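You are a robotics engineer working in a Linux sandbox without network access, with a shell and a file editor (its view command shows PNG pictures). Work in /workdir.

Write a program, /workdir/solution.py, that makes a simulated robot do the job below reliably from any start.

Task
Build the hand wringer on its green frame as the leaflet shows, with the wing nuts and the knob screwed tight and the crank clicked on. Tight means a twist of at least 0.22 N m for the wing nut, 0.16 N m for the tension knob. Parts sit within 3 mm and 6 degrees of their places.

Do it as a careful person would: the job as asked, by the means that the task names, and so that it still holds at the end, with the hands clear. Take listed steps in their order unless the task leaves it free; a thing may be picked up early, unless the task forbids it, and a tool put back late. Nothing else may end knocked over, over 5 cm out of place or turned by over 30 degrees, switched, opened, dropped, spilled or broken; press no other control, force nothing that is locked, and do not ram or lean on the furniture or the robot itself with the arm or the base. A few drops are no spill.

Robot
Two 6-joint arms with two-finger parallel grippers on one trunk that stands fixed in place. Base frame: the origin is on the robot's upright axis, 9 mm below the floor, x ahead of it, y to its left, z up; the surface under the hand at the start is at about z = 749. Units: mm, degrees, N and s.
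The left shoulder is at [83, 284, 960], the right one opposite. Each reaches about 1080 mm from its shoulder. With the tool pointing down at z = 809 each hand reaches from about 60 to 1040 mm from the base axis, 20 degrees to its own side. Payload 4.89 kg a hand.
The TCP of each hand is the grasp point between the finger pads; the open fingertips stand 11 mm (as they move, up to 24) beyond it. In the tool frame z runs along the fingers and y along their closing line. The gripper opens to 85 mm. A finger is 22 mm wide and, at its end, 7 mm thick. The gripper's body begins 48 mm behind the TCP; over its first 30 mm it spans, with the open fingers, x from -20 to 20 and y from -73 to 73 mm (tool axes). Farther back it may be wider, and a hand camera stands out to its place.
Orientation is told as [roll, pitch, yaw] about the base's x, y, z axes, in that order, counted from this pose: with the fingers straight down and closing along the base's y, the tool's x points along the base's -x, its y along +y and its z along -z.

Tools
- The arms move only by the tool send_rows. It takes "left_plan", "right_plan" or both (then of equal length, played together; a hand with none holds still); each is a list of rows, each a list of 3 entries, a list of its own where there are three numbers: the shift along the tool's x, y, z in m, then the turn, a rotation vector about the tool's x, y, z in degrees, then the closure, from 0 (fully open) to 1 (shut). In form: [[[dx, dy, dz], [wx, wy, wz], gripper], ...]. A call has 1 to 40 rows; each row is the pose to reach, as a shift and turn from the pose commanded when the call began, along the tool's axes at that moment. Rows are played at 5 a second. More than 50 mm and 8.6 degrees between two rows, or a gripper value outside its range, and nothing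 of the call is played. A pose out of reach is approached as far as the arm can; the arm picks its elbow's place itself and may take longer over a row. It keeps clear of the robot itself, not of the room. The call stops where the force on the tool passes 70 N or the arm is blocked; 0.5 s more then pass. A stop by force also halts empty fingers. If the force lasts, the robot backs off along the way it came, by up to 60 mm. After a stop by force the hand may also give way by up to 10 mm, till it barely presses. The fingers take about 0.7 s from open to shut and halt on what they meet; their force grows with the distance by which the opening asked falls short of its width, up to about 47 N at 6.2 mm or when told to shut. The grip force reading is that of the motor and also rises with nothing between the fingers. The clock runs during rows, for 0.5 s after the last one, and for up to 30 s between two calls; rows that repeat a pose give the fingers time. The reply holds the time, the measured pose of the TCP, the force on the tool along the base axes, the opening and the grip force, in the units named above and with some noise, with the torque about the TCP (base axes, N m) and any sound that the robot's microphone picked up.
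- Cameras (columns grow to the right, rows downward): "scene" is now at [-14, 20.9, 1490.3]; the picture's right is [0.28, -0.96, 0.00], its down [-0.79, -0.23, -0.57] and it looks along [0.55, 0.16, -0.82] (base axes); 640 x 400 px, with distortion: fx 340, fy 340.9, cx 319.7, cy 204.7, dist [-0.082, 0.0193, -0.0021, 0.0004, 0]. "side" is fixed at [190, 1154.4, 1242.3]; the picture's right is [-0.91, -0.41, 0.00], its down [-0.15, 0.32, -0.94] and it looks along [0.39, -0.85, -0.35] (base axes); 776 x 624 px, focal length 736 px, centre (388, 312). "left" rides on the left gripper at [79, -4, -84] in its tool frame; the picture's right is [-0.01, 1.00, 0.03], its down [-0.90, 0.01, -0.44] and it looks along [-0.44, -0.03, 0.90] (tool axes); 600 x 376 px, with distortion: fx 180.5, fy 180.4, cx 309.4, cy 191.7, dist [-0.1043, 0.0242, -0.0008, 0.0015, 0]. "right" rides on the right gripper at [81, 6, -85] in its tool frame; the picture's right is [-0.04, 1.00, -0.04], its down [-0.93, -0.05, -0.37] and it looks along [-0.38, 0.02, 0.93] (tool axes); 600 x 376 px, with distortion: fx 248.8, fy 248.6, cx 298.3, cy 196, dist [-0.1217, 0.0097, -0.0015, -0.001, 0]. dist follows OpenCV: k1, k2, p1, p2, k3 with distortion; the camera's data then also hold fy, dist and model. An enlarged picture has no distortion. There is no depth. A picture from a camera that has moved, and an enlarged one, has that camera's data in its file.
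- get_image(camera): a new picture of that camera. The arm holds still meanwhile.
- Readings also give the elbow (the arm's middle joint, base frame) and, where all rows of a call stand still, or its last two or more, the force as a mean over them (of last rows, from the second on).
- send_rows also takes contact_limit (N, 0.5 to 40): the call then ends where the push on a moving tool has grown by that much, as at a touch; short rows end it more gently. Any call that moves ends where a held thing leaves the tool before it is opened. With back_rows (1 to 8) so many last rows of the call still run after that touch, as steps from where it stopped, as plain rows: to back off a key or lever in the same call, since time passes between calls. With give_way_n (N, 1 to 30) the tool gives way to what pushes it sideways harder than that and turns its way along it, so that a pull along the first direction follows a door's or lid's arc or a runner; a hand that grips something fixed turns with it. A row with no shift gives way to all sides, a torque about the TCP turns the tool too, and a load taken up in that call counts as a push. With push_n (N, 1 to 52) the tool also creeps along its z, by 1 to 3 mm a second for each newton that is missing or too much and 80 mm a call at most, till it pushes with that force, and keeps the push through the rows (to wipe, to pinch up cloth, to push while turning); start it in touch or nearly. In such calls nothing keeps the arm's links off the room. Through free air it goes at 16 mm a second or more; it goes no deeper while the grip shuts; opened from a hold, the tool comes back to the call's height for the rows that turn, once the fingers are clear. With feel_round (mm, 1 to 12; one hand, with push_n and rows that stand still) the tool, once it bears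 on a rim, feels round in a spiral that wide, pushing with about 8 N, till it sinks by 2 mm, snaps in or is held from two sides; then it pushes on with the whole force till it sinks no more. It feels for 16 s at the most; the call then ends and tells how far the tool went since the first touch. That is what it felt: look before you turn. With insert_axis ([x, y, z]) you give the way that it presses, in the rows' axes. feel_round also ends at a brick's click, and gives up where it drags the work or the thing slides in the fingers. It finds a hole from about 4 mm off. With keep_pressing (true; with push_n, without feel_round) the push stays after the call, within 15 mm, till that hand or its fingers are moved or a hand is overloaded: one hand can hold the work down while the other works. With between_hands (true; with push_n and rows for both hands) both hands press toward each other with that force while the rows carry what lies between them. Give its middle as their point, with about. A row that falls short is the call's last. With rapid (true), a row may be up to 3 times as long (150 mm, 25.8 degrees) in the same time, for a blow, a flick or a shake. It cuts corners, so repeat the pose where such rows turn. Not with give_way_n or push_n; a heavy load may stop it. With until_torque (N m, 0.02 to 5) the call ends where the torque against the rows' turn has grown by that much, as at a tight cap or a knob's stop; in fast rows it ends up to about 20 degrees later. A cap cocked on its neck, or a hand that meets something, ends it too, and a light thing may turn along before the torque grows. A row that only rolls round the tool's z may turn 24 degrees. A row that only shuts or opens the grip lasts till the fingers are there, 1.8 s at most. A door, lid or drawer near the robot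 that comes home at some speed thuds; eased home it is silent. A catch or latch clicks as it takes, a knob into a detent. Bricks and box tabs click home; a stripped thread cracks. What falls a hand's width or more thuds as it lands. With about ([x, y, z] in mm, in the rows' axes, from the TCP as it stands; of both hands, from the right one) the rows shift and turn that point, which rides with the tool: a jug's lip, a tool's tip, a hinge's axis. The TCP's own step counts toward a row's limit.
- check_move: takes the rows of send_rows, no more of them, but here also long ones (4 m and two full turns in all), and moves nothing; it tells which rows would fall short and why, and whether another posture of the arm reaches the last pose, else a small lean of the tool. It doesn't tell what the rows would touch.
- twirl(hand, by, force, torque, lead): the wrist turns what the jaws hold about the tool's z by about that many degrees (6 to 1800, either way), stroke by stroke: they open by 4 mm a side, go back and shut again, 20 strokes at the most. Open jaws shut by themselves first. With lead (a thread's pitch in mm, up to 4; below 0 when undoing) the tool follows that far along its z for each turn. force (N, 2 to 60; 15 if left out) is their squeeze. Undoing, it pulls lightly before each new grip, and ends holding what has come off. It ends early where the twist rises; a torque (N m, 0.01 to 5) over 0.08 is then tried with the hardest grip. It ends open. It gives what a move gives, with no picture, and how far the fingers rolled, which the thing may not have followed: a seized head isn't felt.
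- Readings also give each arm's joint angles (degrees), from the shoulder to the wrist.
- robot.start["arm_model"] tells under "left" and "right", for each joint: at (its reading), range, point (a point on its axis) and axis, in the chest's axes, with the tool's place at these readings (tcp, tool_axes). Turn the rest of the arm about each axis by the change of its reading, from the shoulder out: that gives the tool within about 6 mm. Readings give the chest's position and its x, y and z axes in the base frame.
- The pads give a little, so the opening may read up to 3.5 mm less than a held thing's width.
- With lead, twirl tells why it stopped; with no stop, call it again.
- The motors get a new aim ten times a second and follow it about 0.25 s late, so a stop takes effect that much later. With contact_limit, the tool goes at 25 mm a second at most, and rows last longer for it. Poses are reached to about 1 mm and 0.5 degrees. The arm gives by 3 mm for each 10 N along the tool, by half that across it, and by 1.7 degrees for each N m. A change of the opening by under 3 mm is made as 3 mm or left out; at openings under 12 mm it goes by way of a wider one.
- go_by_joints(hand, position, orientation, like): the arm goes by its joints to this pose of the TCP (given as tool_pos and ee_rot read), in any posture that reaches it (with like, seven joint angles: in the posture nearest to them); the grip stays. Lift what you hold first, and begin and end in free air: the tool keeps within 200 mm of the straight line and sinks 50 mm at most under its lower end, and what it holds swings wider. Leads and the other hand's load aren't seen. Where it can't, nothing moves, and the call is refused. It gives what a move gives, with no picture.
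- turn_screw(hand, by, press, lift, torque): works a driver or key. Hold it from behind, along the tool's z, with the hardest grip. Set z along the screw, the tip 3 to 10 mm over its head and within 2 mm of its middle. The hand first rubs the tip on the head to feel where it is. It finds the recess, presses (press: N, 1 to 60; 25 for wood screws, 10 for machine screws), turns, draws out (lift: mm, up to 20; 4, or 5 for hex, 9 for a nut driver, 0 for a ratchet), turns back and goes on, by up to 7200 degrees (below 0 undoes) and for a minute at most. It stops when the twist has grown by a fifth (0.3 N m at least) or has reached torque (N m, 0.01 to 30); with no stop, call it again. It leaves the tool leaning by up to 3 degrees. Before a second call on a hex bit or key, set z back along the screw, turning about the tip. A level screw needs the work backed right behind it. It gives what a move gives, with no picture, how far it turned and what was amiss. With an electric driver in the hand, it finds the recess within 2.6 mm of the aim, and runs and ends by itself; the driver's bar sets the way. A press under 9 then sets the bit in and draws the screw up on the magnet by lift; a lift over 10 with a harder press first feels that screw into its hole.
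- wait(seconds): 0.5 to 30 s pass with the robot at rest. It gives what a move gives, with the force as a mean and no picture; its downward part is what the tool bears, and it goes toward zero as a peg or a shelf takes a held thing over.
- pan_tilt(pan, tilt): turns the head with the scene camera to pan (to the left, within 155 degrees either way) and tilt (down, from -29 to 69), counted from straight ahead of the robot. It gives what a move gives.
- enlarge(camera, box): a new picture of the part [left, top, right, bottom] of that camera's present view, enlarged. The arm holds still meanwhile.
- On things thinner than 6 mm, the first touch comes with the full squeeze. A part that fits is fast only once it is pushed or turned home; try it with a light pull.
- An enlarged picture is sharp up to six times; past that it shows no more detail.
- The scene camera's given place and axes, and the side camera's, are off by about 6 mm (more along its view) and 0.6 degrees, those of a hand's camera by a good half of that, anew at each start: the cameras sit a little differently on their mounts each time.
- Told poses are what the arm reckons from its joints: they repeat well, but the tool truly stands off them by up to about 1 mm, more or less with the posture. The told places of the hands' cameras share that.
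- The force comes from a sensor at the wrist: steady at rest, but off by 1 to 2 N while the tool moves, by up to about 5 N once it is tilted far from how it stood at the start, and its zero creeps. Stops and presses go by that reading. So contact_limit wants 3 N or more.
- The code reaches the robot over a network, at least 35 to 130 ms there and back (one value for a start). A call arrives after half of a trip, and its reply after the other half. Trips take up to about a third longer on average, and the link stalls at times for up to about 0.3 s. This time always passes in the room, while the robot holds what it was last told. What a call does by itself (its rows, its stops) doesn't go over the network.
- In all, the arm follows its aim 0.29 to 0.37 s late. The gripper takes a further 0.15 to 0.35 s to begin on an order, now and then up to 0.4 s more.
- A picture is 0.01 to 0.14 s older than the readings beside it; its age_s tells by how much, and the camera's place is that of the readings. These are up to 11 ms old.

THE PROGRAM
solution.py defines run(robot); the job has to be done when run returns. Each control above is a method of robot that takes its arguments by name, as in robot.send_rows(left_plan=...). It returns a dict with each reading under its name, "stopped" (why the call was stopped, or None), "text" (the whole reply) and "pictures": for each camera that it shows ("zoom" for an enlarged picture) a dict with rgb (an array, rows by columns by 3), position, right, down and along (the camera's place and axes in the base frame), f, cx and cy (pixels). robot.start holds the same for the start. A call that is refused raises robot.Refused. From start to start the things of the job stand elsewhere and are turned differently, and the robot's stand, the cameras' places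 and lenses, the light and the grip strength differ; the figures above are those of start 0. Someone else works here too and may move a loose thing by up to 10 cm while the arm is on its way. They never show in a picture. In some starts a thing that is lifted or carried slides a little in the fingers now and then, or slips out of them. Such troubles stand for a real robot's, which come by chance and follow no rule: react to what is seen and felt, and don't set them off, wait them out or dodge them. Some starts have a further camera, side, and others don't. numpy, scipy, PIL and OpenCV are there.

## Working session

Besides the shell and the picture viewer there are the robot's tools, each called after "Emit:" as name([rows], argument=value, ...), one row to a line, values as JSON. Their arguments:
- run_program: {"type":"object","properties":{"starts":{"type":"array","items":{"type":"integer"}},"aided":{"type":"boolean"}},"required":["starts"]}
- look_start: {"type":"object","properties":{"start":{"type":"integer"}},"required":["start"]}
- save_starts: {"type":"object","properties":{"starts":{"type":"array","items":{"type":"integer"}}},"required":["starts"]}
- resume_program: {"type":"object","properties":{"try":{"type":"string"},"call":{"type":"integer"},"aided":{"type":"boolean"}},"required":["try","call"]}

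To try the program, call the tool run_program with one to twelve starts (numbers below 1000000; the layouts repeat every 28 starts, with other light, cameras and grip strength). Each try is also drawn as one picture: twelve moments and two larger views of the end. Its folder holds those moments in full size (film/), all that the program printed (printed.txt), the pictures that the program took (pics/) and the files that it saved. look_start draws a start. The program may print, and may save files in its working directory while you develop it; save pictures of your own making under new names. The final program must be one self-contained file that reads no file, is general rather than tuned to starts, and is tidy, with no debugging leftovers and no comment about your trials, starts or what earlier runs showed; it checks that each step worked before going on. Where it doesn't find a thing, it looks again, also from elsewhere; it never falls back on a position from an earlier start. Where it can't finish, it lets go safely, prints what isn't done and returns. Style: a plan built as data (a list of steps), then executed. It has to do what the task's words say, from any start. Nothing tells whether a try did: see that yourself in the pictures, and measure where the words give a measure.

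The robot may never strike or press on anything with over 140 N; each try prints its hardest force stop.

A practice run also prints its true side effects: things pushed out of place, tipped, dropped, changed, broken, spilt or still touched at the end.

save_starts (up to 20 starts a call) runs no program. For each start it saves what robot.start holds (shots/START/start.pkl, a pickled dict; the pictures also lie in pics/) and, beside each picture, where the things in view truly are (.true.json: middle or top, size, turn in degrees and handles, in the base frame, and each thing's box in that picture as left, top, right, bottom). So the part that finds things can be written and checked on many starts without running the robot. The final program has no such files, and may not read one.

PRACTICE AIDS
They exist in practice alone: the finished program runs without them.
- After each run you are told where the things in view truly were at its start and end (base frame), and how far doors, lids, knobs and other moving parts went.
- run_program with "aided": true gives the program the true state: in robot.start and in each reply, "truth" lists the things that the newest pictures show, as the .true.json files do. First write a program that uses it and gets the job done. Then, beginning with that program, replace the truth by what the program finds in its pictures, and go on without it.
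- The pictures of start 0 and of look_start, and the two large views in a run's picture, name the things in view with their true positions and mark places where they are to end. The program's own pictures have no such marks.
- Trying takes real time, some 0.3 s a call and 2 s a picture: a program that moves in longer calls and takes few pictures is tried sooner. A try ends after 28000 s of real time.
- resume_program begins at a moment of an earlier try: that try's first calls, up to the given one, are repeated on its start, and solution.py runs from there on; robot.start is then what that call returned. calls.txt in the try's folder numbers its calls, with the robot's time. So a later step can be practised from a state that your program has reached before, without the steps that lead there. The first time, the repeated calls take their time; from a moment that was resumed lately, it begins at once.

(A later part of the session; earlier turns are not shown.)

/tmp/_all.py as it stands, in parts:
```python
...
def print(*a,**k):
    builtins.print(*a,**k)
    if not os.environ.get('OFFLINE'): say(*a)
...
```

```bash
cd /workdir/dev && cat ends.py; python3 ends.py 060; ls ../runs/060_start358 ../runs/060_start358/film; cat > /tmp/chk.py <<'E'
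import numpy as np
# true end middles: pan, pale, dark, spring, board, pale, dark, spring, board, grey, white, bar, bridge, guard, nut, nut
D={358:[[782,196,768],[771,301,819],[771,301,894],[791,92,914],[721,190,835],[791,92,819],[791,92,894],[771,301,914],[842,202,835],[782,194,831],[781,204,877],[782,196,934],[782,196,957],[769,328,853],[745,298,970],[817,94,970]],
359:[[490,204,755],[493,100,806],[485,310,881],[485,311,901],[428,202,822],[485,310,806],[493,100,881],[493,100,901],[550,207,822],[490,203,818],[490,212,864],[490,204,921],[490,204,944],[483,338,840],[519,100,957],[459,308,957]],
360:[[515,146,750],[511,41,800],[519,251,876],[518,252,896],[575,143,817],[519,251,800],[511,41,876],[511,42,896],[454,148,817],[514,144,813],[514,153,858],[515,146,916],[515,146,939],[520,278,835],[537,40,952],[493,251,952]],
361:[[739,229,759],[727,333,809],[749,124,885],[749,125,905],[677,223,826],[749,124,809],[727,333,885],[728,332,905],[799,235,826],[737,227,822],[736,236,867],[739,229,925],[738,228,948],[724,361,844],[775,127,961],[701,330,961]],
362:[[574,226,752],[574,122,803],[570,332,878],[570,331,898],[632,227,819],[570,332,803],[575,122,878],[575,122,898],[512,225,819],[573,225,815],[573,235,861],[573,227,918],[573,227,941],[570,359,837],[601,122,954],[544,331,954]],
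363:[[600,195,756],[598,90,806],[598,89,882],[599,89,901],[660,193,823],[600,300,806],[600,299,882],[600,299,902],[539,195,823],[599,192,819],[599,200,864],[600,194,921],[600,194,945],[601,327,841],[575,299,958],[624,89,958]],
364:[[621,218,768],[632,323,819],[632,323,894],[609,114,914],[681,211,835],[608,114,819],[609,115,894],[633,323,914],[560,225,835],[621,217,831],[622,224,876],[621,218,934],[621,218,957],[636,351,853],[635,111,970],[607,326,970]],
365:[[748,58,751],[760,-45,801],[760,-45,877],[736,164,897],[808,66,818],[736,163,801],[736,163,877],[760,-44,897],[688,51,818],[747,57,814],[748,67,859],[749,59,917],[749,59,940],[733,191,836],[710,160,953],[786,-43,953]],
366:[[540,217,761],[535,112,811],[544,322,886],[536,112,906],[479,219,828],[543,322,811],[536,112,886],[544,321,906],[600,215,828],[539,215,823],[541,225,869],[540,217,926],[539,217,950],[545,349,846],[562,110,963],[518,322,963]],
367:[[582,161,756],[574,58,807],[575,57,882],[574,57,902],[641,157,823],[589,267,807],[589,267,882],[589,268,902],[521,166,823],[581,160,819],[583,170,864],[582,161,922],[583,162,945],[591,294,841],[563,268,958],[601,55,958]]}
pan0={358:760,359:747,360:742,361:751,362:744,363:748,364:760,365:743,366:753,367:748}
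want=[(0,0,19),(0,105,70),(0,105,145),(0,105,165),(60,0,86),(0,105,70),(0,105,145),(0,105,165),(60,0,86),(0,1.7,82),(0,7.5,127),(0,0,185),(0,0,208),(0,132.5,104),(26,105,221),(26,105,221)]
for s,P in D.items():
    P=np.array(P,float); c=P[[1,2,5,6,11,12,14,15]].mean(0); y=P[1]-P[5]; y*=np.sign(y[1]); y/=np.linalg.norm(y); x=np.cross(y,[0,0,1])
    Q=np.c_[np.abs((P-c)@x),np.abs((P-c)@y),P[:,2]-(pan0[s]-11)]
    e=np.linalg.norm(Q-want,axis=1); print(s,'worst offset %.1f mm (part %d)'%(e.max(),e.argmax()))
E
python3 /tmp/chk.py
```

```text
# montage of the ends: python3 ends.py NNN -> /tmp/ends.png (last film frame cropped + last hand picture)
import sys,glob
from PIL import Image,ImageDraw
runs=sorted(glob.glob(f'/workdir/runs/{sys.argv[1]}_start*'))
out=Image.new('RGB',(1600,330*((len(runs)+2)//3)))
for k,r in enumerate(runs):
    im=Image.open(sorted(glob.glob(r+'/film/*'))[-1]).convert('RGB')
    import numpy as np
    a=np.array(im).astype(int); m=(a[...,1]-a[...,0]>18)&(a[...,1]-a[...,2]>8)&(a[...,1]<95)
    import cv2
    d=cv2.boxFilter(m.astype('f4'),-1,(80,60)); red=((a[...,0]-a[...,1]>60)&(a[...,1]<50)).astype('f4'); d*= cv2.boxFilter(red,-1,(130,80))>0.003
    d[:,:120]=0; d[:,520:]=0
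    y,x=np.unravel_index(d.argmax(),d.shape)
    c=im.crop((x-105,y-75,x+105,y+55)).resize((533,330),Image.LANCZOS); ImageDraw.Draw(c).text((4,4),r.split('start')[-1],fill='yellow')
    out.paste(c,(533*(k%3),330*(k//3)))
out.save('/tmp/ends.png')
../runs/060_start358:
calls.txt
film
film.png
pics
printed.txt
solution.py

../runs/060_start358/film:
00_0s.png
01_41s.png
02_118s.png
03_178s.png
04_251s.png
05_394s.png
06_551s.png
07_843s.png
08_991s.png
09_1160s.png
10_1432s.png
11_1660s.png
358 worst offset 1.1 mm (part 10)
359 worst offset 1.6 mm (part 13)
360 worst offset 1.6 mm (part 3)
361 worst offset 1.7 mm (part 4)
362 worst offset 1.7 mm (part 0)
363 worst offset 1.8 mm (part 10)
364 worst offset 2.0 mm (part 10)
365 worst offset 1.5 mm (part 7)
366 worst offset 1.3 mm (part 10)
367 worst offset 1.5 mm (part 7)
```

View /workdir/runs/060_start358/film.png

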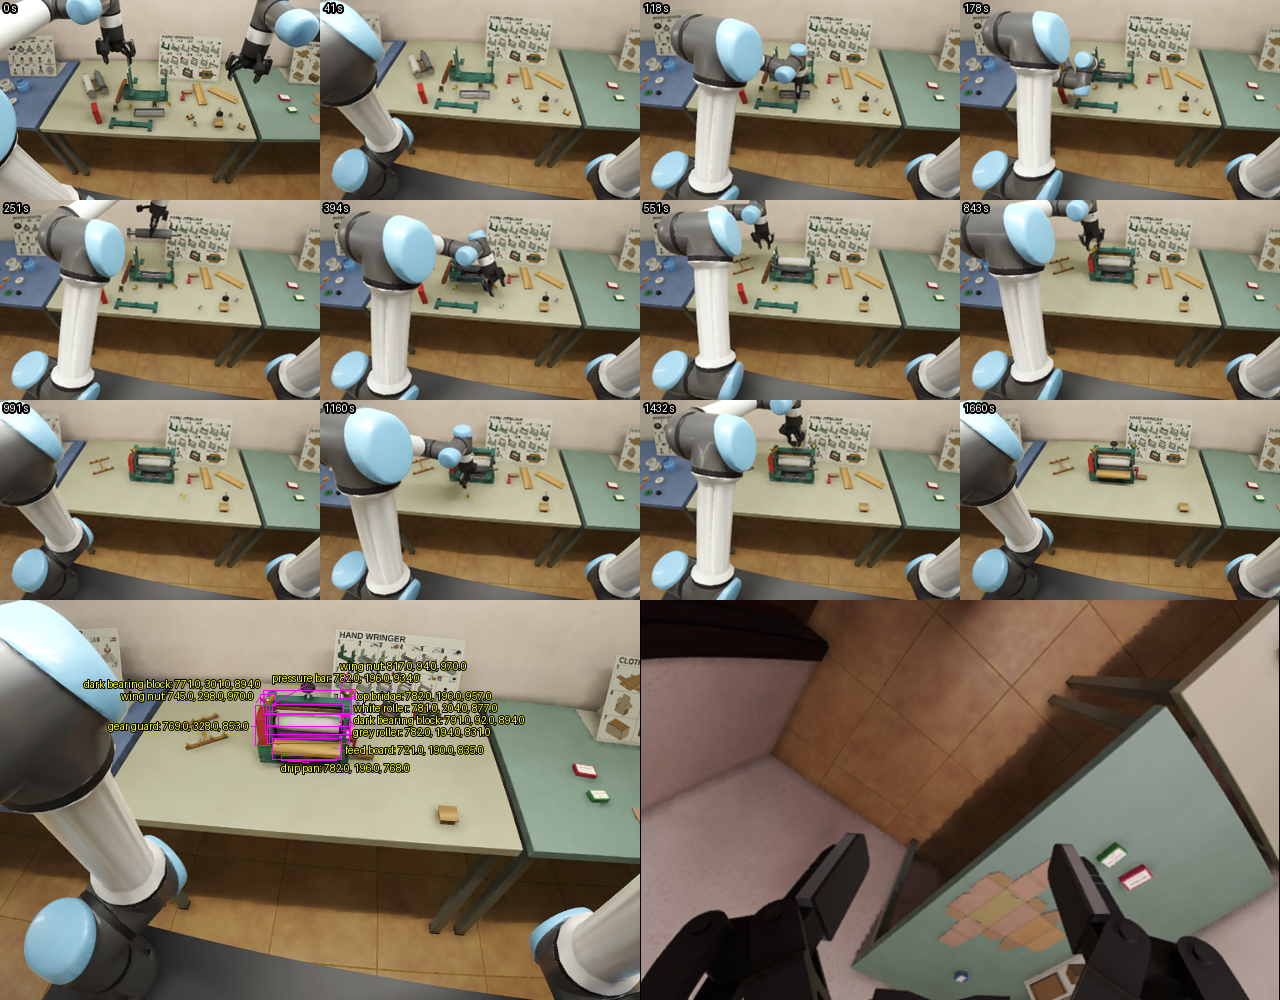

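View /tmp/ends.png

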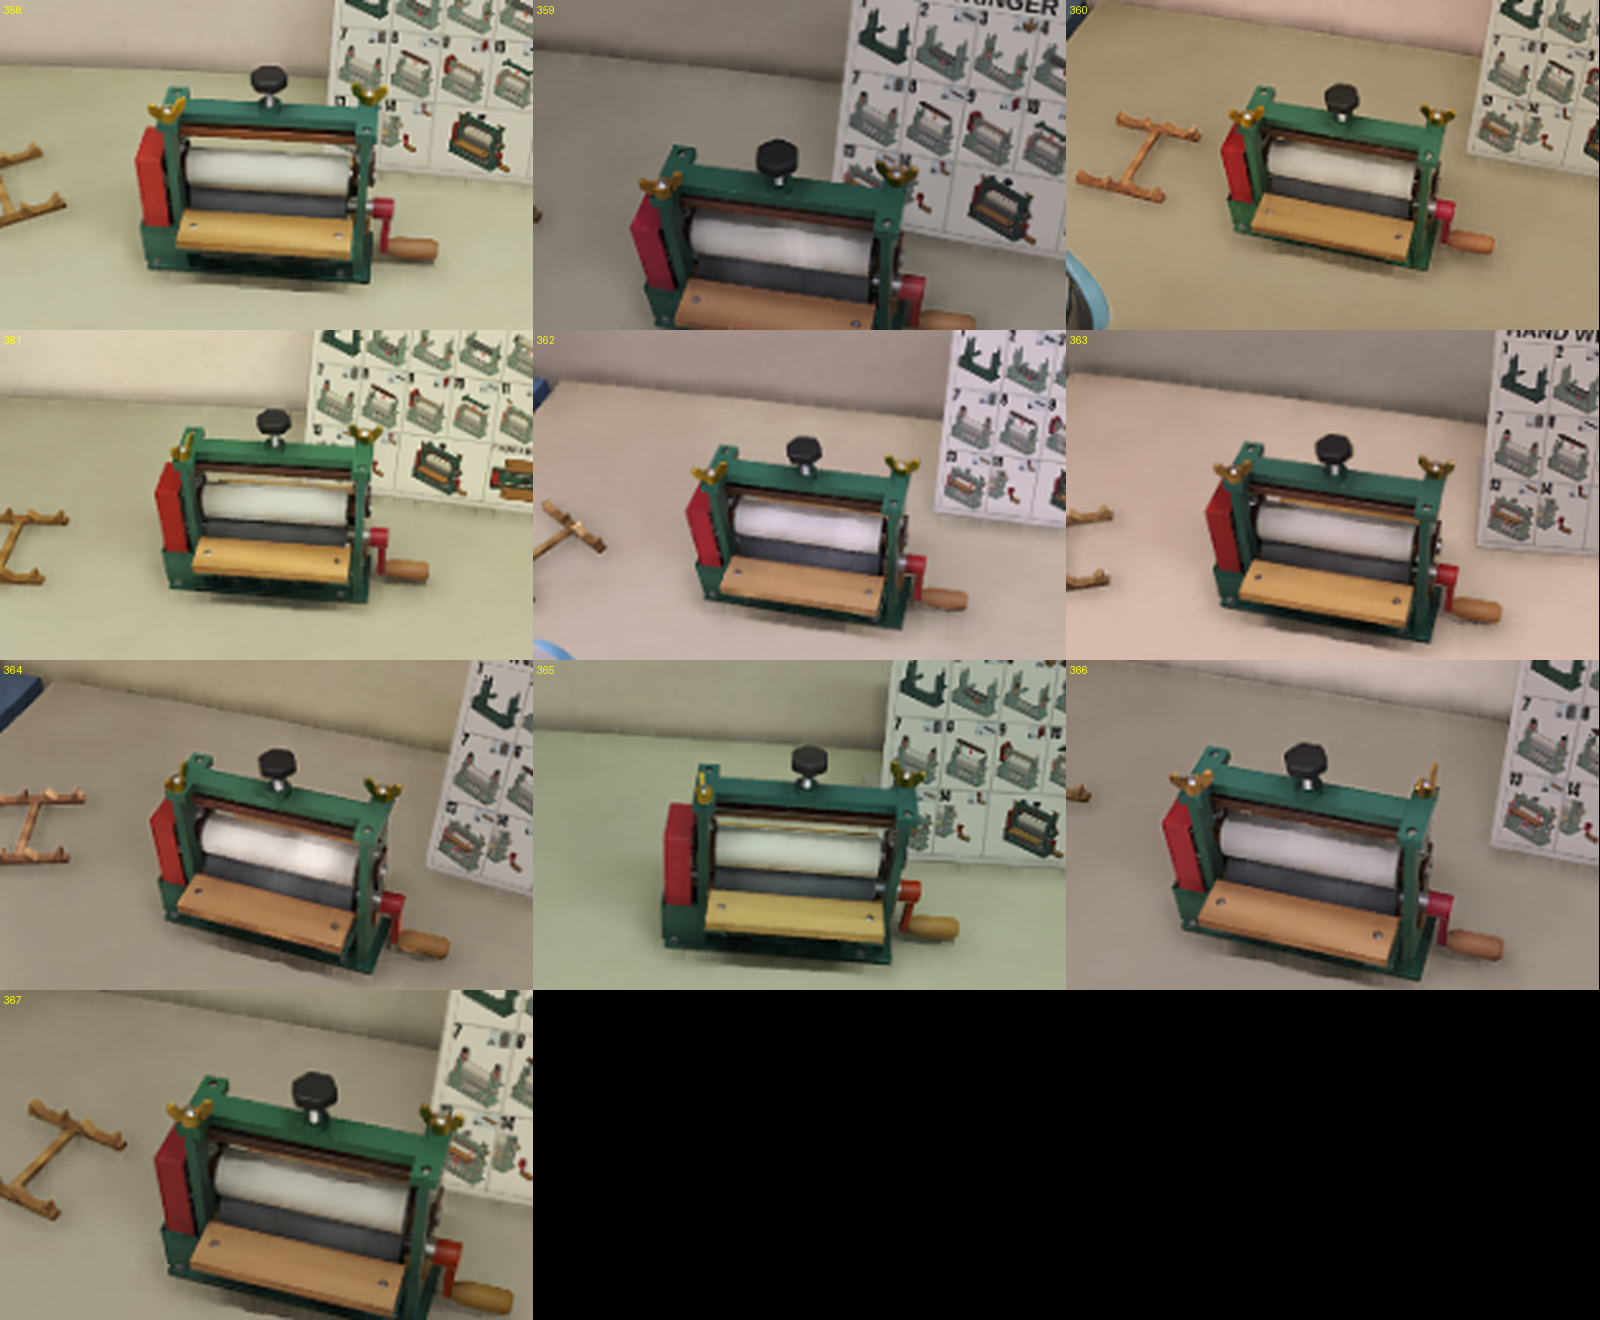

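```bash
cd /workdir && python3 - <<'E'
import glob
from PIL import Image,ImageDraw
runs=sorted(glob.glob('runs/060_start*'))
out=Image.new('RGB',(1600,251*3))
for k,r in enumerate(runs):
    f=sorted(glob.glob(r+'/pics/*.png'),key=lambda s:int(s.split('/')[-1].split('_')[0]))[-1]; print(f)
    c=Image.open(f).convert('RGB').rotate(180).resize((400,251)); ImageDraw.Draw(c).text((4,4),r[-3:],fill='yellow'); out.paste(c,(400*(k%4),251*(k//4)))
out.save('/tmp/last.png')
E
cmp solution.py runs/060_start358/solution.py && cmp solution.py final_v5.py && echo same; grep -n -i "truth\|pickle\|trial\|start [0-9]\|debug\|earlier run" solution.py
```

```text
runs/060_start358/pics/787_zoom.png
runs/060_start359/pics/711_zoom.png
runs/060_start360/pics/738_zoom.png
runs/060_start361/pics/654_zoom.png
runs/060_start362/pics/677_zoom.png
runs/060_start363/pics/785_zoom.png
runs/060_start364/pics/659_zoom.png
runs/060_start365/pics/737_zoom.png
runs/060_start366/pics/613_zoom.png
runs/060_start367/pics/657_zoom.png
same
```

Emit:
run_program(starts=[368,369,370,371,372,373,374,375,376])

```text
start 368: the program ran to its end; ended at 1301 s after 580 calls; force stops 0; side effects: none; picture: runs/061_start368/film.png
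truly, at the start (base frame, mm): drip pan middle [448.0, 164.0, 758.0], turned -106.0 degrees; pale bearing block middle [355.0, 509.0, 758.0], turned -123.0 degrees; dark bearing block middle [376.0, -91.0, 764.0], turned 20.0 degrees; coil spring middle [340.0, 2.0, 761.0], turned 130.0 degrees; feed board middle [518.0, -214.0, 753.0], turned 165.0 degrees; pale bearing block middle [683.0, 94.0, 758.0], turned 149.0 degrees; dark bearing block middle [744.0, 283.0, 764.0], turned 68.0 degrees; coil spring middle [648.0, -42.0, 761.0], turned -151.0 degrees; feed board middle [479.0, -347.0, 753.0], turned 164.0 degrees; grey roller middle [608.0, 635.0, 777.0], turned -94.0 degrees; white roller middle [613.0, 554.0, 777.0], turned -94.0 degrees; pressure bar middle [591.0, 431.0, 753.0], turned 15.0 degrees; top bridge middle [342.0, 156.0, 757.0], turned -91.0 degrees; gear guard middle [432.0, 316.0, 801.0], turned -23.0 degrees; wing nut middle [487.0, -2.0, 756.0], turned -151.0 degrees; wing nut middle [493.0, 59.0, 756.0], turned -31.0 degrees
truly, at the end (base frame, mm): drip pan middle [581.0, 170.0, 766.0], turned 89.0 degrees; pale bearing block middle [583.0, 275.0, 816.0], turned -91.0 degrees; dark bearing block middle [578.0, 65.0, 891.0], turned 89.0 degrees; coil spring middle [583.0, 275.0, 911.0], turned 176.0 degrees; feed board middle [641.0, 168.0, 833.0], turned 89.0 degrees; pale bearing block middle [578.0, 65.0, 816.0], turned -91.0 degrees; dark bearing block middle [583.0, 275.0, 891.0], turned 89.0 degrees; coil spring middle [579.0, 66.0, 911.0], turned 178.0 degrees; feed board middle [520.0, 171.0, 833.0], turned -91.0 degrees; grey roller middle [580.0, 168.0, 828.0], turned -1.0 degrees; white roller middle [581.0, 178.0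, 874.0], turned -1.0 degrees; pressure bar middle [581.0, 170.0, 931.0], turned -91.0 degrees; top bridge middle [581.0, 169.0, 955.0], turned -91.0 degrees; gear guard middle [584.0, 303.0, 851.0], turned -91.0 degrees; wing nut middle [605.0, 64.0, 968.0], turned 84.0 degrees; wing nut middle [557.0, 275.0, 968.0], turned 114.0 degrees
The wringer is built.

start 369: the program ran to its end; ended at 1336 s after 596 calls; force stops 0; side effects: none; picture: runs/061_start369/film.png
truly, at the start (base frame, mm): drip pan middle [466.0, 215.0, 757.0], turned 92.0 degrees; pale bearing block middle [315.0, -352.0, 757.0], turned -33.0 degrees; dark bearing block middle [381.0, -20.0, 763.0], turned -30.0 degrees; coil spring middle [384.0, -139.0, 760.0], turned 46.0 degrees; feed board middle [565.0, -168.0, 752.0], turned 6.0 degrees; pale bearing block middle [669.0, 55.0, 757.0], turned -14.0 degrees; dark bearing block middle [556.0, 347.0, 763.0], turned -16.0 degrees; coil spring middle [449.0, 70.0, 760.0], turned -21.0 degrees; feed board middle [719.0, 362.0, 752.0], turned 146.0 degrees; grey roller middle [456.0, 583.0, 777.0], turned -91.0 degrees; white roller middle [472.0, 504.0, 777.0], turned -91.0 degrees; pressure bar middle [497.0, -313.0, 752.0], turned 172.0 degrees; top bridge middle [356.0, 155.0, 756.0], turned -94.0 degrees; gear guard middle [361.0, 357.0, 800.0], turned 159.0 degrees; wing nut middle [413.0, -107.0, 755.0], turned -170.0 degrees; wing nut middle [309.0, -79.0, 755.0], turned 6.0 degrees
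truly, at the end (base frame, mm): drip pan middle [573.0, 137.0, 765.0], turned -94.0 degrees; pale bearing block middle [564.0, 32.0, 815.0], turned 86.0 degrees; dark bearing block middle [564.0, 32.0, 891.0], turned -94.0 degrees; coil spring middle [565.0, 32.0, 911.0], turned 30.0 degrees; feed board middle [633.0, 132.0, 832.0], turned 86.0 degrees; pale bearing block middle [581.0, 242.0, 815.0], turned 86.0 degrees; dark bearing block middle [581.0, 242.0, 891.0], turned 86.0 degrees; coil spring middle [582.0, 242.0, 911.0], turned -10.0 degrees; feed board middle [512.0, 141.0, 832.0], turned 86.0 degrees; grey roller middle [573.0, 135.0, 828.0], turned -4.0 degrees; white roller middle [574.0, 145.0, 873.0], turned -4.0 degrees; pressure bar middle [573.0, 136.0, 931.0], turned -94.0 degrees; top bridge middle [573.0, 137.0, 954.0], turned -94.0 degrees; gear guard middle [583.0, 269.0, 850.0], turned -94.0 degrees; wing nut middle [555.0, 243.0, 967.0], turned -71.0 degrees; wing nut middle [591.0, 30.0, 967.0], turned 84.0 degrees
The wringer is built.

start 370: the program ran to its end; ended at 1252 s after 573 calls; force stops 0; side effects: none; picture: runs/061_start370/film.png
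truly, at the start (base frame, mm): drip pan middle [477.0, 152.0, 756.0], turned 106.0 degrees; pale bearing block middle [366.0, 74.0, 756.0], turned 138.0 degrees; dark bearing block middle [633.0, 22.0, 762.0], turned 115.0 degrees; coil spring middle [315.0, 549.0, 759.0], turned 44.0 degrees; feed board middle [483.0, -82.0, 751.0], turned 4.0 degrees; pale bearing block middle [450.0, 340.0, 756.0], turned 7.0 degrees; dark bearing block middle [413.0, 29.0, 762.0], turned 153.0 degrees; coil spring middle [663.0, -27.0, 759.0], turned 43.0 degrees; feed board middle [531.0, 448.0, 751.0], turned -17.0 degrees; grey roller middle [518.0, 581.0, 775.0], turned 111.0 degrees; white roller middle [480.0, 652.0, 775.0], turned 111.0 degrees; pressure bar middle [621.0, -225.0, 751.0], turned 59.0 degrees; top bridge middle [329.0, 250.0, 755.0], turned -93.0 degrees; gear guard middle [346.0, 417.0, 799.0], turned -141.0 degrees; wing nut middle [444.0, -233.0, 754.0], turned -19.0 degrees; wing nut middle [325.0, -31.0, 754.0], turned 39.0 degrees
truly, at the end (base frame, mm): drip pan middle [553.0, 226.0, 764.0], turned 96.0 degrees; pale bearing block middle [541.0, 330.0, 814.0], turned 96.0 degrees; dark bearing block middle [562.0, 121.0, 890.0], turned 96.0 degrees; coil spring middle [542.0, 330.0, 909.0], turned 5.0 degrees; feed board middle [613.0, 231.0, 831.0], turned -84.0 degrees; pale bearing block middle [562.0, 121.0, 814.0], turned 96.0 degrees; dark bearing block middle [541.0, 330.0, 890.0], turned -84.0 degrees; coil spring middle [562.0, 121.0, 909.0], turned 18.0 degrees; feed board middle [493.0, 219.0, 831.0], turned -84.0 degrees; grey roller middle [553.0, 224.0, 826.0], turned 6.0 degrees; white roller middle [552.0, 233.0, 872.0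], turned 6.0 degrees; pressure bar middle [553.0, 225.0, 929.0], turned 96.0 degrees; top bridge middle [552.0, 226.0, 953.0], turned 96.0 degrees; gear guard middle [539.0, 358.0, 849.0], turned -84.0 degrees; wing nut middle [588.0, 123.0, 966.0], turned 91.0 degrees; wing nut middle [516.0, 327.0, 966.0], turned 122.0 degrees
Fitting the wing nut: the wing nut has to be taken in another way.
The wringer is built.

start 371: the program ran to its end; ended at 1384 s after 605 calls; force stops 0; side effects: none; picture: runs/061_start371/film.png
truly, at the start (base frame, mm): drip pan middle [608.0, 129.0, 755.0], turned -94.0 degrees; pale bearing block middle [791.0, -33.0, 756.0], turned 98.0 degrees; dark bearing block middle [519.0, 475.0, 761.0], turned -43.0 degrees; coil spring middle [653.0, 243.0, 758.0], turned -65.0 degrees; feed board middle [738.0, 345.0, 750.0], turned -167.0 degrees; pale bearing block middle [506.0, -105.0, 756.0], turned -171.0 degrees; dark bearing block middle [741.0, -40.0, 761.0], turned -162.0 degrees; coil spring middle [617.0, 3.0, 758.0], turned 33.0 degrees; feed board middle [530.0, 196.0, 750.0], turned -87.0 degrees; grey roller middle [742.0, 471.0, 775.0], turned 68.0 degrees; white roller middle [762.0, 549.0, 775.0], turned 68.0 degrees; pressure bar middle [707.0, -206.0, 750.0], turned 168.0 degrees; top bridge middle [689.0, -333.0, 754.0], turned -12.0 degrees; gear guard middle [527.0, 379.0, 798.0], turned 111.0 degrees; wing nut middle [669.0, 131.0, 753.0], turned 47.0 degrees; wing nut middle [463.0, -333.0, 753.0], turned -149.0 degrees
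truly, at the end (base frame, mm): drip pan middle [734.0, 119.0, 763.0], turned 85.0 degrees; pale bearing block middle [726.0, 15.0, 814.0], turned 86.0 degrees; dark bearing block middle [742.0, 225.0, 889.0], turned -94.0 degrees; coil spring middle [726.0, 15.0, 909.0], turned -54.0 degrees; feed board middle [674.0, 123.0, 830.0], turned 86.0 degrees; pale bearing block middle [742.0, 225.0, 814.0], turned -94.0 degrees; dark bearing block middle [726.0, 15.0, 889.0], turned 86.0 degrees; coil spring middle [742.0, 225.0, 909.0], turned 30.0 degrees; feed board middle [794.0, 115.0, 830.0], turned -94.0 degrees; grey roller middle [735.0, 118.0, 826.0], turned -4.0 degrees; white roller middle [736.0, 127.0, 872.0], turned -4.0 degrees; pressure bar middle [735.0, 120.0, 929.0], turned 86.0 degrees; top bridge middle [735.0, 119.0, 952.0], turned 86.0 degrees; gear guard middle [744.0, 252.0, 848.0], turned -94.0 degrees; wing nut middle [752.0, 13.0, 965.0], turned -105.0 degrees; wing nut middle [716.0, 226.0, 965.0], turned -10.0 degrees
The wringer is built.

start 372: the program ran to its end; ended at 1805 s after 854 calls; force stops 0; side effects: none; picture: runs/061_start372/film.png
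truly, at the start (base frame, mm): drip pan middle [543.0, 204.0, 759.0], turned -88.0 degrees; pale bearing block middle [422.0, -402.0, 760.0], turned -94.0 degrees; dark bearing block middle [460.0, -355.0, 765.0], turned 37.0 degrees; coil spring middle [509.0, 7.0, 762.0], turned -98.0 degrees; feed board middle [578.0, -276.0, 754.0], turned 20.0 degrees; pale bearing block middle [428.0, 392.0, 760.0], turned 79.0 degrees; dark bearing block middle [473.0, -4.0, 765.0], turned -165.0 degrees; coil spring middle [735.0, 11.0, 762.0], turned -13.0 degrees; feed board middle [633.0, 333.0, 754.0], turned 167.0 degrees; grey roller middle [636.0, 424.0, 779.0], turned 83.0 degrees; white roller middle [637.0, 505.0, 779.0], turned 83.0 degrees; pressure bar middle [647.0, -384.0, 754.0], turned 21.0 degrees; top bridge middle [433.0, 146.0, 758.0], turned -91.0 degrees; gear guard middle [739.0, 588.0, 802.0], turned 24.0 degrees; wing nut middle [413.0, -126.0, 757.0], turned -133.0 degrees; wing nut middle [447.0, 346.0, 757.0], turned 19.0 degrees
truly, at the end (base frame, mm): drip pan middle [630.0, 98.0, 767.0], turned -94.0 degrees; pale bearing block middle [622.0, -6.0, 818.0], turned -94.0 degrees; dark bearing block middle [636.0, 204.0, 893.0], turned 86.0 degrees; coil spring middle [636.0, 204.0, 913.0], turned -86.0 degrees; feed board middle [690.0, 95.0, 834.0], turned 86.0 degrees; pale bearing block middle [636.0, 204.0, 818.0], turned 86.0 degrees; dark bearing block middle [623.0, -6.0, 893.0], turned 86.0 degrees; coil spring middle [622.0, -6.0, 913.0], turned -3.0 degrees; feed board middle [570.0, 102.0, 834.0], turned 86.0 degrees; grey roller middle [629.0, 97.0, 830.0], turned -4.0 degrees; white roller middle [631.0, 106.0, 876.0],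 turned -4.0 degrees; pressure bar middle [629.0, 99.0, 933.0], turned 86.0 degrees; top bridge middle [629.0, 98.0, 956.0], turned -94.0 degrees; gear guard middle [637.0, 232.0, 852.0], turned -94.0 degrees; wing nut middle [649.0, -8.0, 969.0], turned -17.0 degrees; wing nut middle [610.0, 205.0, 969.0], turned 45.0 degrees
Fitting the drip pan: the drip pan does not go in as it is held.
Fitting the drip pan: the drip pan does not go in as it is held.
Fitting the feed board: the feed board slipped from the fingers.
The wringer is built.

start 373: the program ran to its end; ended at 1352 s after 631 calls; force stops 0; side effects: none; picture: runs/061_start373/film.png
truly, at the start (base frame, mm): drip pan middle [709.0, 173.0, 756.0], turned -90.0 degrees; pale bearing block middle [564.0, 257.0, 756.0], turned -64.0 degrees; dark bearing block middle [679.0, -38.0, 762.0], turned 102.0 degrees; coil spring middle [604.0, -135.0, 759.0], turned -72.0 degrees; feed board middle [851.0, -229.0, 751.0], turned -174.0 degrees; pale bearing block middle [612.0, -42.0, 756.0], turned -64.0 degrees; dark bearing block middle [650.0, -218.0, 762.0], turned -162.0 degrees; coil spring middle [729.0, -115.0, 759.0], turned 165.0 degrees; feed board middle [855.0, 369.0, 751.0], turned -12.0 degrees; grey roller middle [729.0, 498.0, 776.0], turned 102.0 degrees; white roller middle [703.0, 574.0, 776.0], turned 102.0 degrees; pressure bar middle [897.0, -362.0, 751.0], turned 138.0 degrees; top bridge middle [580.0, 106.0, 755.0], turned -87.0 degrees; gear guard middle [582.0, 363.0, 799.0], turned -89.0 degrees; wing nut middle [732.0, -13.0, 754.0], turned -30.0 degrees; wing nut middle [682.0, -382.0, 754.0], turned 162.0 degrees
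truly, at the end (base frame, mm): drip pan middle [809.0, 124.0, 764.0], turned 94.0 degrees; pale bearing block middle [815.0, 20.0, 814.0], turned -86.0 degrees; dark bearing block middle [802.0, 229.0, 890.0], turned 94.0 degrees; coil spring middle [816.0, 20.0, 910.0], turned -23.0 degrees; feed board middle [870.0, 128.0, 831.0], turned -86.0 degrees; pale bearing block middle [802.0, 229.0, 814.0], turned -86.0 degrees; dark bearing block middle [815.0, 20.0, 890.0], turned -86.0 degrees; coil spring middle [801.0, 230.0, 910.0], turned -161.0 degrees; feed board middle [748.0, 120.0, 831.0], turned -86.0 degrees; grey roller middle [810.0, 122.0, 827.0], turned 4.0 degrees; white roller middle [809.0, 132.0, 872.0], turned 4.0 degrees; pressure bar middle [809.0, 125.0, 930.0], turned -86.0 degrees; top bridge middle [808.0, 124.0, 953.0], turned -86.0 degrees; gear guard middle [801.0, 257.0, 849.0], turned -86.0 degrees; wing nut middle [776.0, 227.0, 966.0], turned 102.0 degrees; wing nut middle [842.0, 21.0, 966.0], turned 130.0 degrees
Fitting the pressure bar: the pressure bar slipped from the fingers.
The wringer is built.

start 374: the program ran to its end; ended at 1608 s after 707 calls; force stops 0; side effects: none; picture: runs/061_start374/film.png
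truly, at the start (base frame, mm): drip pan middle [593.0, 278.0, 752.0], turned -86.0 degrees; pale bearing block middle [460.0, -10.0, 752.0], turned 86.0 degrees; dark bearing block middle [618.0, 487.0, 758.0], turned -45.0 degrees; coil spring middle [546.0, 146.0, 755.0], turned -111.0 degrees; feed board middle [675.0, -89.0, 747.0], turned 8.0 degrees; pale bearing block middle [765.0, -181.0, 752.0], turned -119.0 degrees; dark bearing block middle [506.0, 590.0, 758.0], turned 155.0 degrees; coil spring middle [495.0, 73.0, 755.0], turned -86.0 degrees; feed board middle [657.0, -282.0, 747.0], turned -174.0 degrees; grey roller middle [764.0, 624.0, 772.0], turned 102.0 degrees; white roller middle [738.0, 701.0, 772.0], turned 102.0 degrees; pressure bar middle [767.0, 447.0, 747.0], turned -20.0 degrees; top bridge middle [483.0, 230.0, 751.0], turned -92.0 degrees; gear guard middle [496.0, 382.0, 795.0], turned -81.0 degrees; wing nut middle [653.0, 51.0, 750.0], turned 163.0 degrees; wing nut middle [467.0, -248.0, 750.0], turned -148.0 degrees
truly, at the end (base frame, mm): drip pan middle [708.0, 256.0, 760.0], turned 86.0 degrees; pale bearing block middle [715.0, 362.0, 810.0], turned 86.0 degrees; dark bearing block middle [715.0, 361.0, 885.0], turned -94.0 degrees; coil spring middle [715.0, 361.0, 905.0], turned -109.0 degrees; feed board middle [768.0, 251.0, 827.0], turned 86.0 degrees; pale bearing block middle [700.0, 152.0, 810.0], turned -94.0 degrees; dark bearing block middle [700.0, 152.0, 885.0], turned 86.0 degrees; coil spring middle [700.0, 152.0, 905.0], turned -59.0 degrees; feed board middle [647.0, 261.0, 827.0], turned -94.0 degrees; grey roller middle [707.0, 255.0, 822.0], turned -4.0 degrees; white roller middle [709.0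, 264.0, 868.0], turned -4.0 degrees; pressure bar middle [708.0, 257.0, 925.0], turned 86.0 degrees; top bridge middle [708.0, 255.0, 949.0], turned 86.0 degrees; gear guard middle [716.0, 388.0, 845.0], turned -94.0 degrees; wing nut middle [726.0, 150.0, 962.0], turned -99.0 degrees; wing nut middle [689.0, 363.0, 962.0], turned -70.0 degrees
Fitting the coil spring: the fingers did not close on the coil spring.
Fitting the gear guard: the gear guard slipped from the fingers.
Fitting the feed board: the feed board slipped from the fingers.
The wringer is built.

start 375: the program ran to its end; ended at 1489 s after 675 calls; force stops 0; side effects: none; picture: runs/061_start375/film.png
truly, at the start (base frame, mm): drip pan middle [479.0, 221.0, 756.0], turned 97.0 degrees; pale bearing block middle [479.0, -209.0, 756.0], turned -58.0 degrees; dark bearing block middle [495.0, 352.0, 762.0], turned 132.0 degrees; coil spring middle [685.0, 180.0, 759.0], turned -8.0 degrees; feed board middle [595.0, -114.0, 751.0], turned 7.0 degrees; pale bearing block middle [391.0, 77.0, 756.0], turned -42.0 degrees; dark bearing block middle [478.0, 34.0, 762.0], turned 115.0 degrees; coil spring middle [471.0, -307.0, 759.0], turned 14.0 degrees; feed board middle [619.0, -193.0, 751.0], turned 5.0 degrees; grey roller middle [559.0, 596.0, 776.0], turned 79.0 degrees; white roller middle [562.0, 677.0, 776.0], turned 78.0 degrees; pressure bar middle [623.0, 443.0, 751.0], turned -171.0 degrees; top bridge middle [364.0, 245.0, 755.0], turned -86.0 degrees; gear guard middle [448.0, 459.0, 799.0], turned -159.0 degrees; wing nut middle [357.0, 424.0, 754.0], turned -106.0 degrees; wing nut middle [545.0, 188.0, 753.0], turned 115.0 degrees
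truly, at the end (base frame, mm): drip pan middle [599.0, 227.0, 764.0], turned -88.0 degrees; pale bearing block middle [602.0, 123.0, 814.0], turned -88.0 degrees; dark bearing block middle [602.0, 123.0, 890.0], turned 92.0 degrees; coil spring middle [594.0, 334.0, 910.0], turned 129.0 degrees; feed board middle [659.0, 230.0, 831.0], turned -88.0 degrees; pale bearing block middle [594.0, 333.0, 814.0], turned -88.0 degrees; dark bearing block middle [594.0, 333.0, 890.0], turned 92.0 degrees; coil spring middle [602.0, 123.0, 910.0], turned 87.0 degrees; feed board middle [538.0, 225.0, 831.0], turned 92.0 degrees; grey roller middle [599.0, 226.0, 827.0], turned 2.0 degrees; white roller middle [599.0, 235.0, 872.0], turned 2.0 degrees; pressure bar middle [599.0, 228.0, 930.0], turned 92.0 degrees; top bridge middle [599.0, 228.0, 953.0], turned -88.0 degrees; gear guard middle [593.0, 360.0, 849.0], turned -88.0 degrees; wing nut middle [568.0, 331.0, 966.0], turned 115.0 degrees; wing nut middle [628.0, 123.0, 966.0], turned 87.0 degrees
Fitting the coil spring: the coil spring slipped from the fingers.
Fitting the wing nut: the fingers did not close on the wing nut.
Fitting the wing nut: stopped in row 1 (left hand): the held thing left the tool; the commanded pose is now the measured one.
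The wringer is built.

start 376: the program ran to its end; ended at 1349 s after 592 calls; force stops 0; side effects: none; picture: runs/061_start376/film.png
truly, at the start (base frame, mm): drip pan middle [546.0, 256.0, 761.0], turned -85.0 degrees; pale bearing block middle [395.0, -232.0, 761.0], turned -93.0 degrees; dark bearing block middle [531.0, 409.0, 767.0], turned 47.0 degrees; coil spring middle [507.0, -243.0, 764.0], turned -73.0 degrees; feed board middle [671.0, -135.0, 756.0], turned 6.0 degrees; pale bearing block middle [450.0, 40.0, 761.0], turned 83.0 degrees; dark bearing block middle [596.0, 478.0, 767.0], turned 40.0 degrees; coil spring middle [516.0, 110.0, 764.0], turned -11.0 degrees; feed board middle [637.0, -272.0, 756.0], turned -41.0 degrees; grey roller middle [683.0, 605.0, 780.0], turned 80.0 degrees; white roller middle [687.0, 685.0, 780.0], turned 80.0 degrees; pressure bar middle [748.0, 483.0, 756.0], turned 173.0 degrees; top bridge middle [443.0, 220.0, 760.0], turned -93.0 degrees; gear guard middle [770.0, 405.0, 804.0], turned 51.0 degrees; wing nut middle [456.0, -12.0, 759.0], turned 133.0 degrees; wing nut middle [530.0, 69.0, 759.0], turned -24.0 degrees
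truly, at the end (base frame, mm): drip pan middle [665.0, 230.0, 769.0], turned 86.0 degrees; pale bearing block middle [671.0, 334.0, 819.0], turned -94.0 degrees; dark bearing block middle [671.0, 334.0, 895.0], turned 86.0 degrees; coil spring middle [659.0, 124.0, 915.0], turned -75.0 degrees; feed board middle [606.0, 233.0, 836.0], turned 86.0 degrees; pale bearing block middle [658.0, 125.0, 819.0], turned 86.0 degrees; dark bearing block middle [658.0, 125.0, 895.0], turned 86.0 degrees; coil spring middle [671.0, 334.0, 915.0], turned 30.0 degrees; feed board middle [726.0, 225.0, 836.0], turned -94.0 degrees; grey roller middle [666.0, 227.0, 831.0], turned -4.0 degrees; white roller middle [666.0, 236.0, 877.0], turned -4.0 degrees; pressure bar middle [666.0, 229.0, 935.0], turned 86.0 degrees; top bridge middle [665.0, 229.0, 958.0], turned -93.0 degrees; gear guard middle [673.0, 362.0, 854.0], turned -94.0 degrees; wing nut middle [685.0, 122.0, 971.0], turned 82.0 degrees; wing nut middle [646.0, 335.0, 971.0], turned 110.0 degrees
Fitting the crank: the crank slipped from the fingers.
The wringer is built.
```

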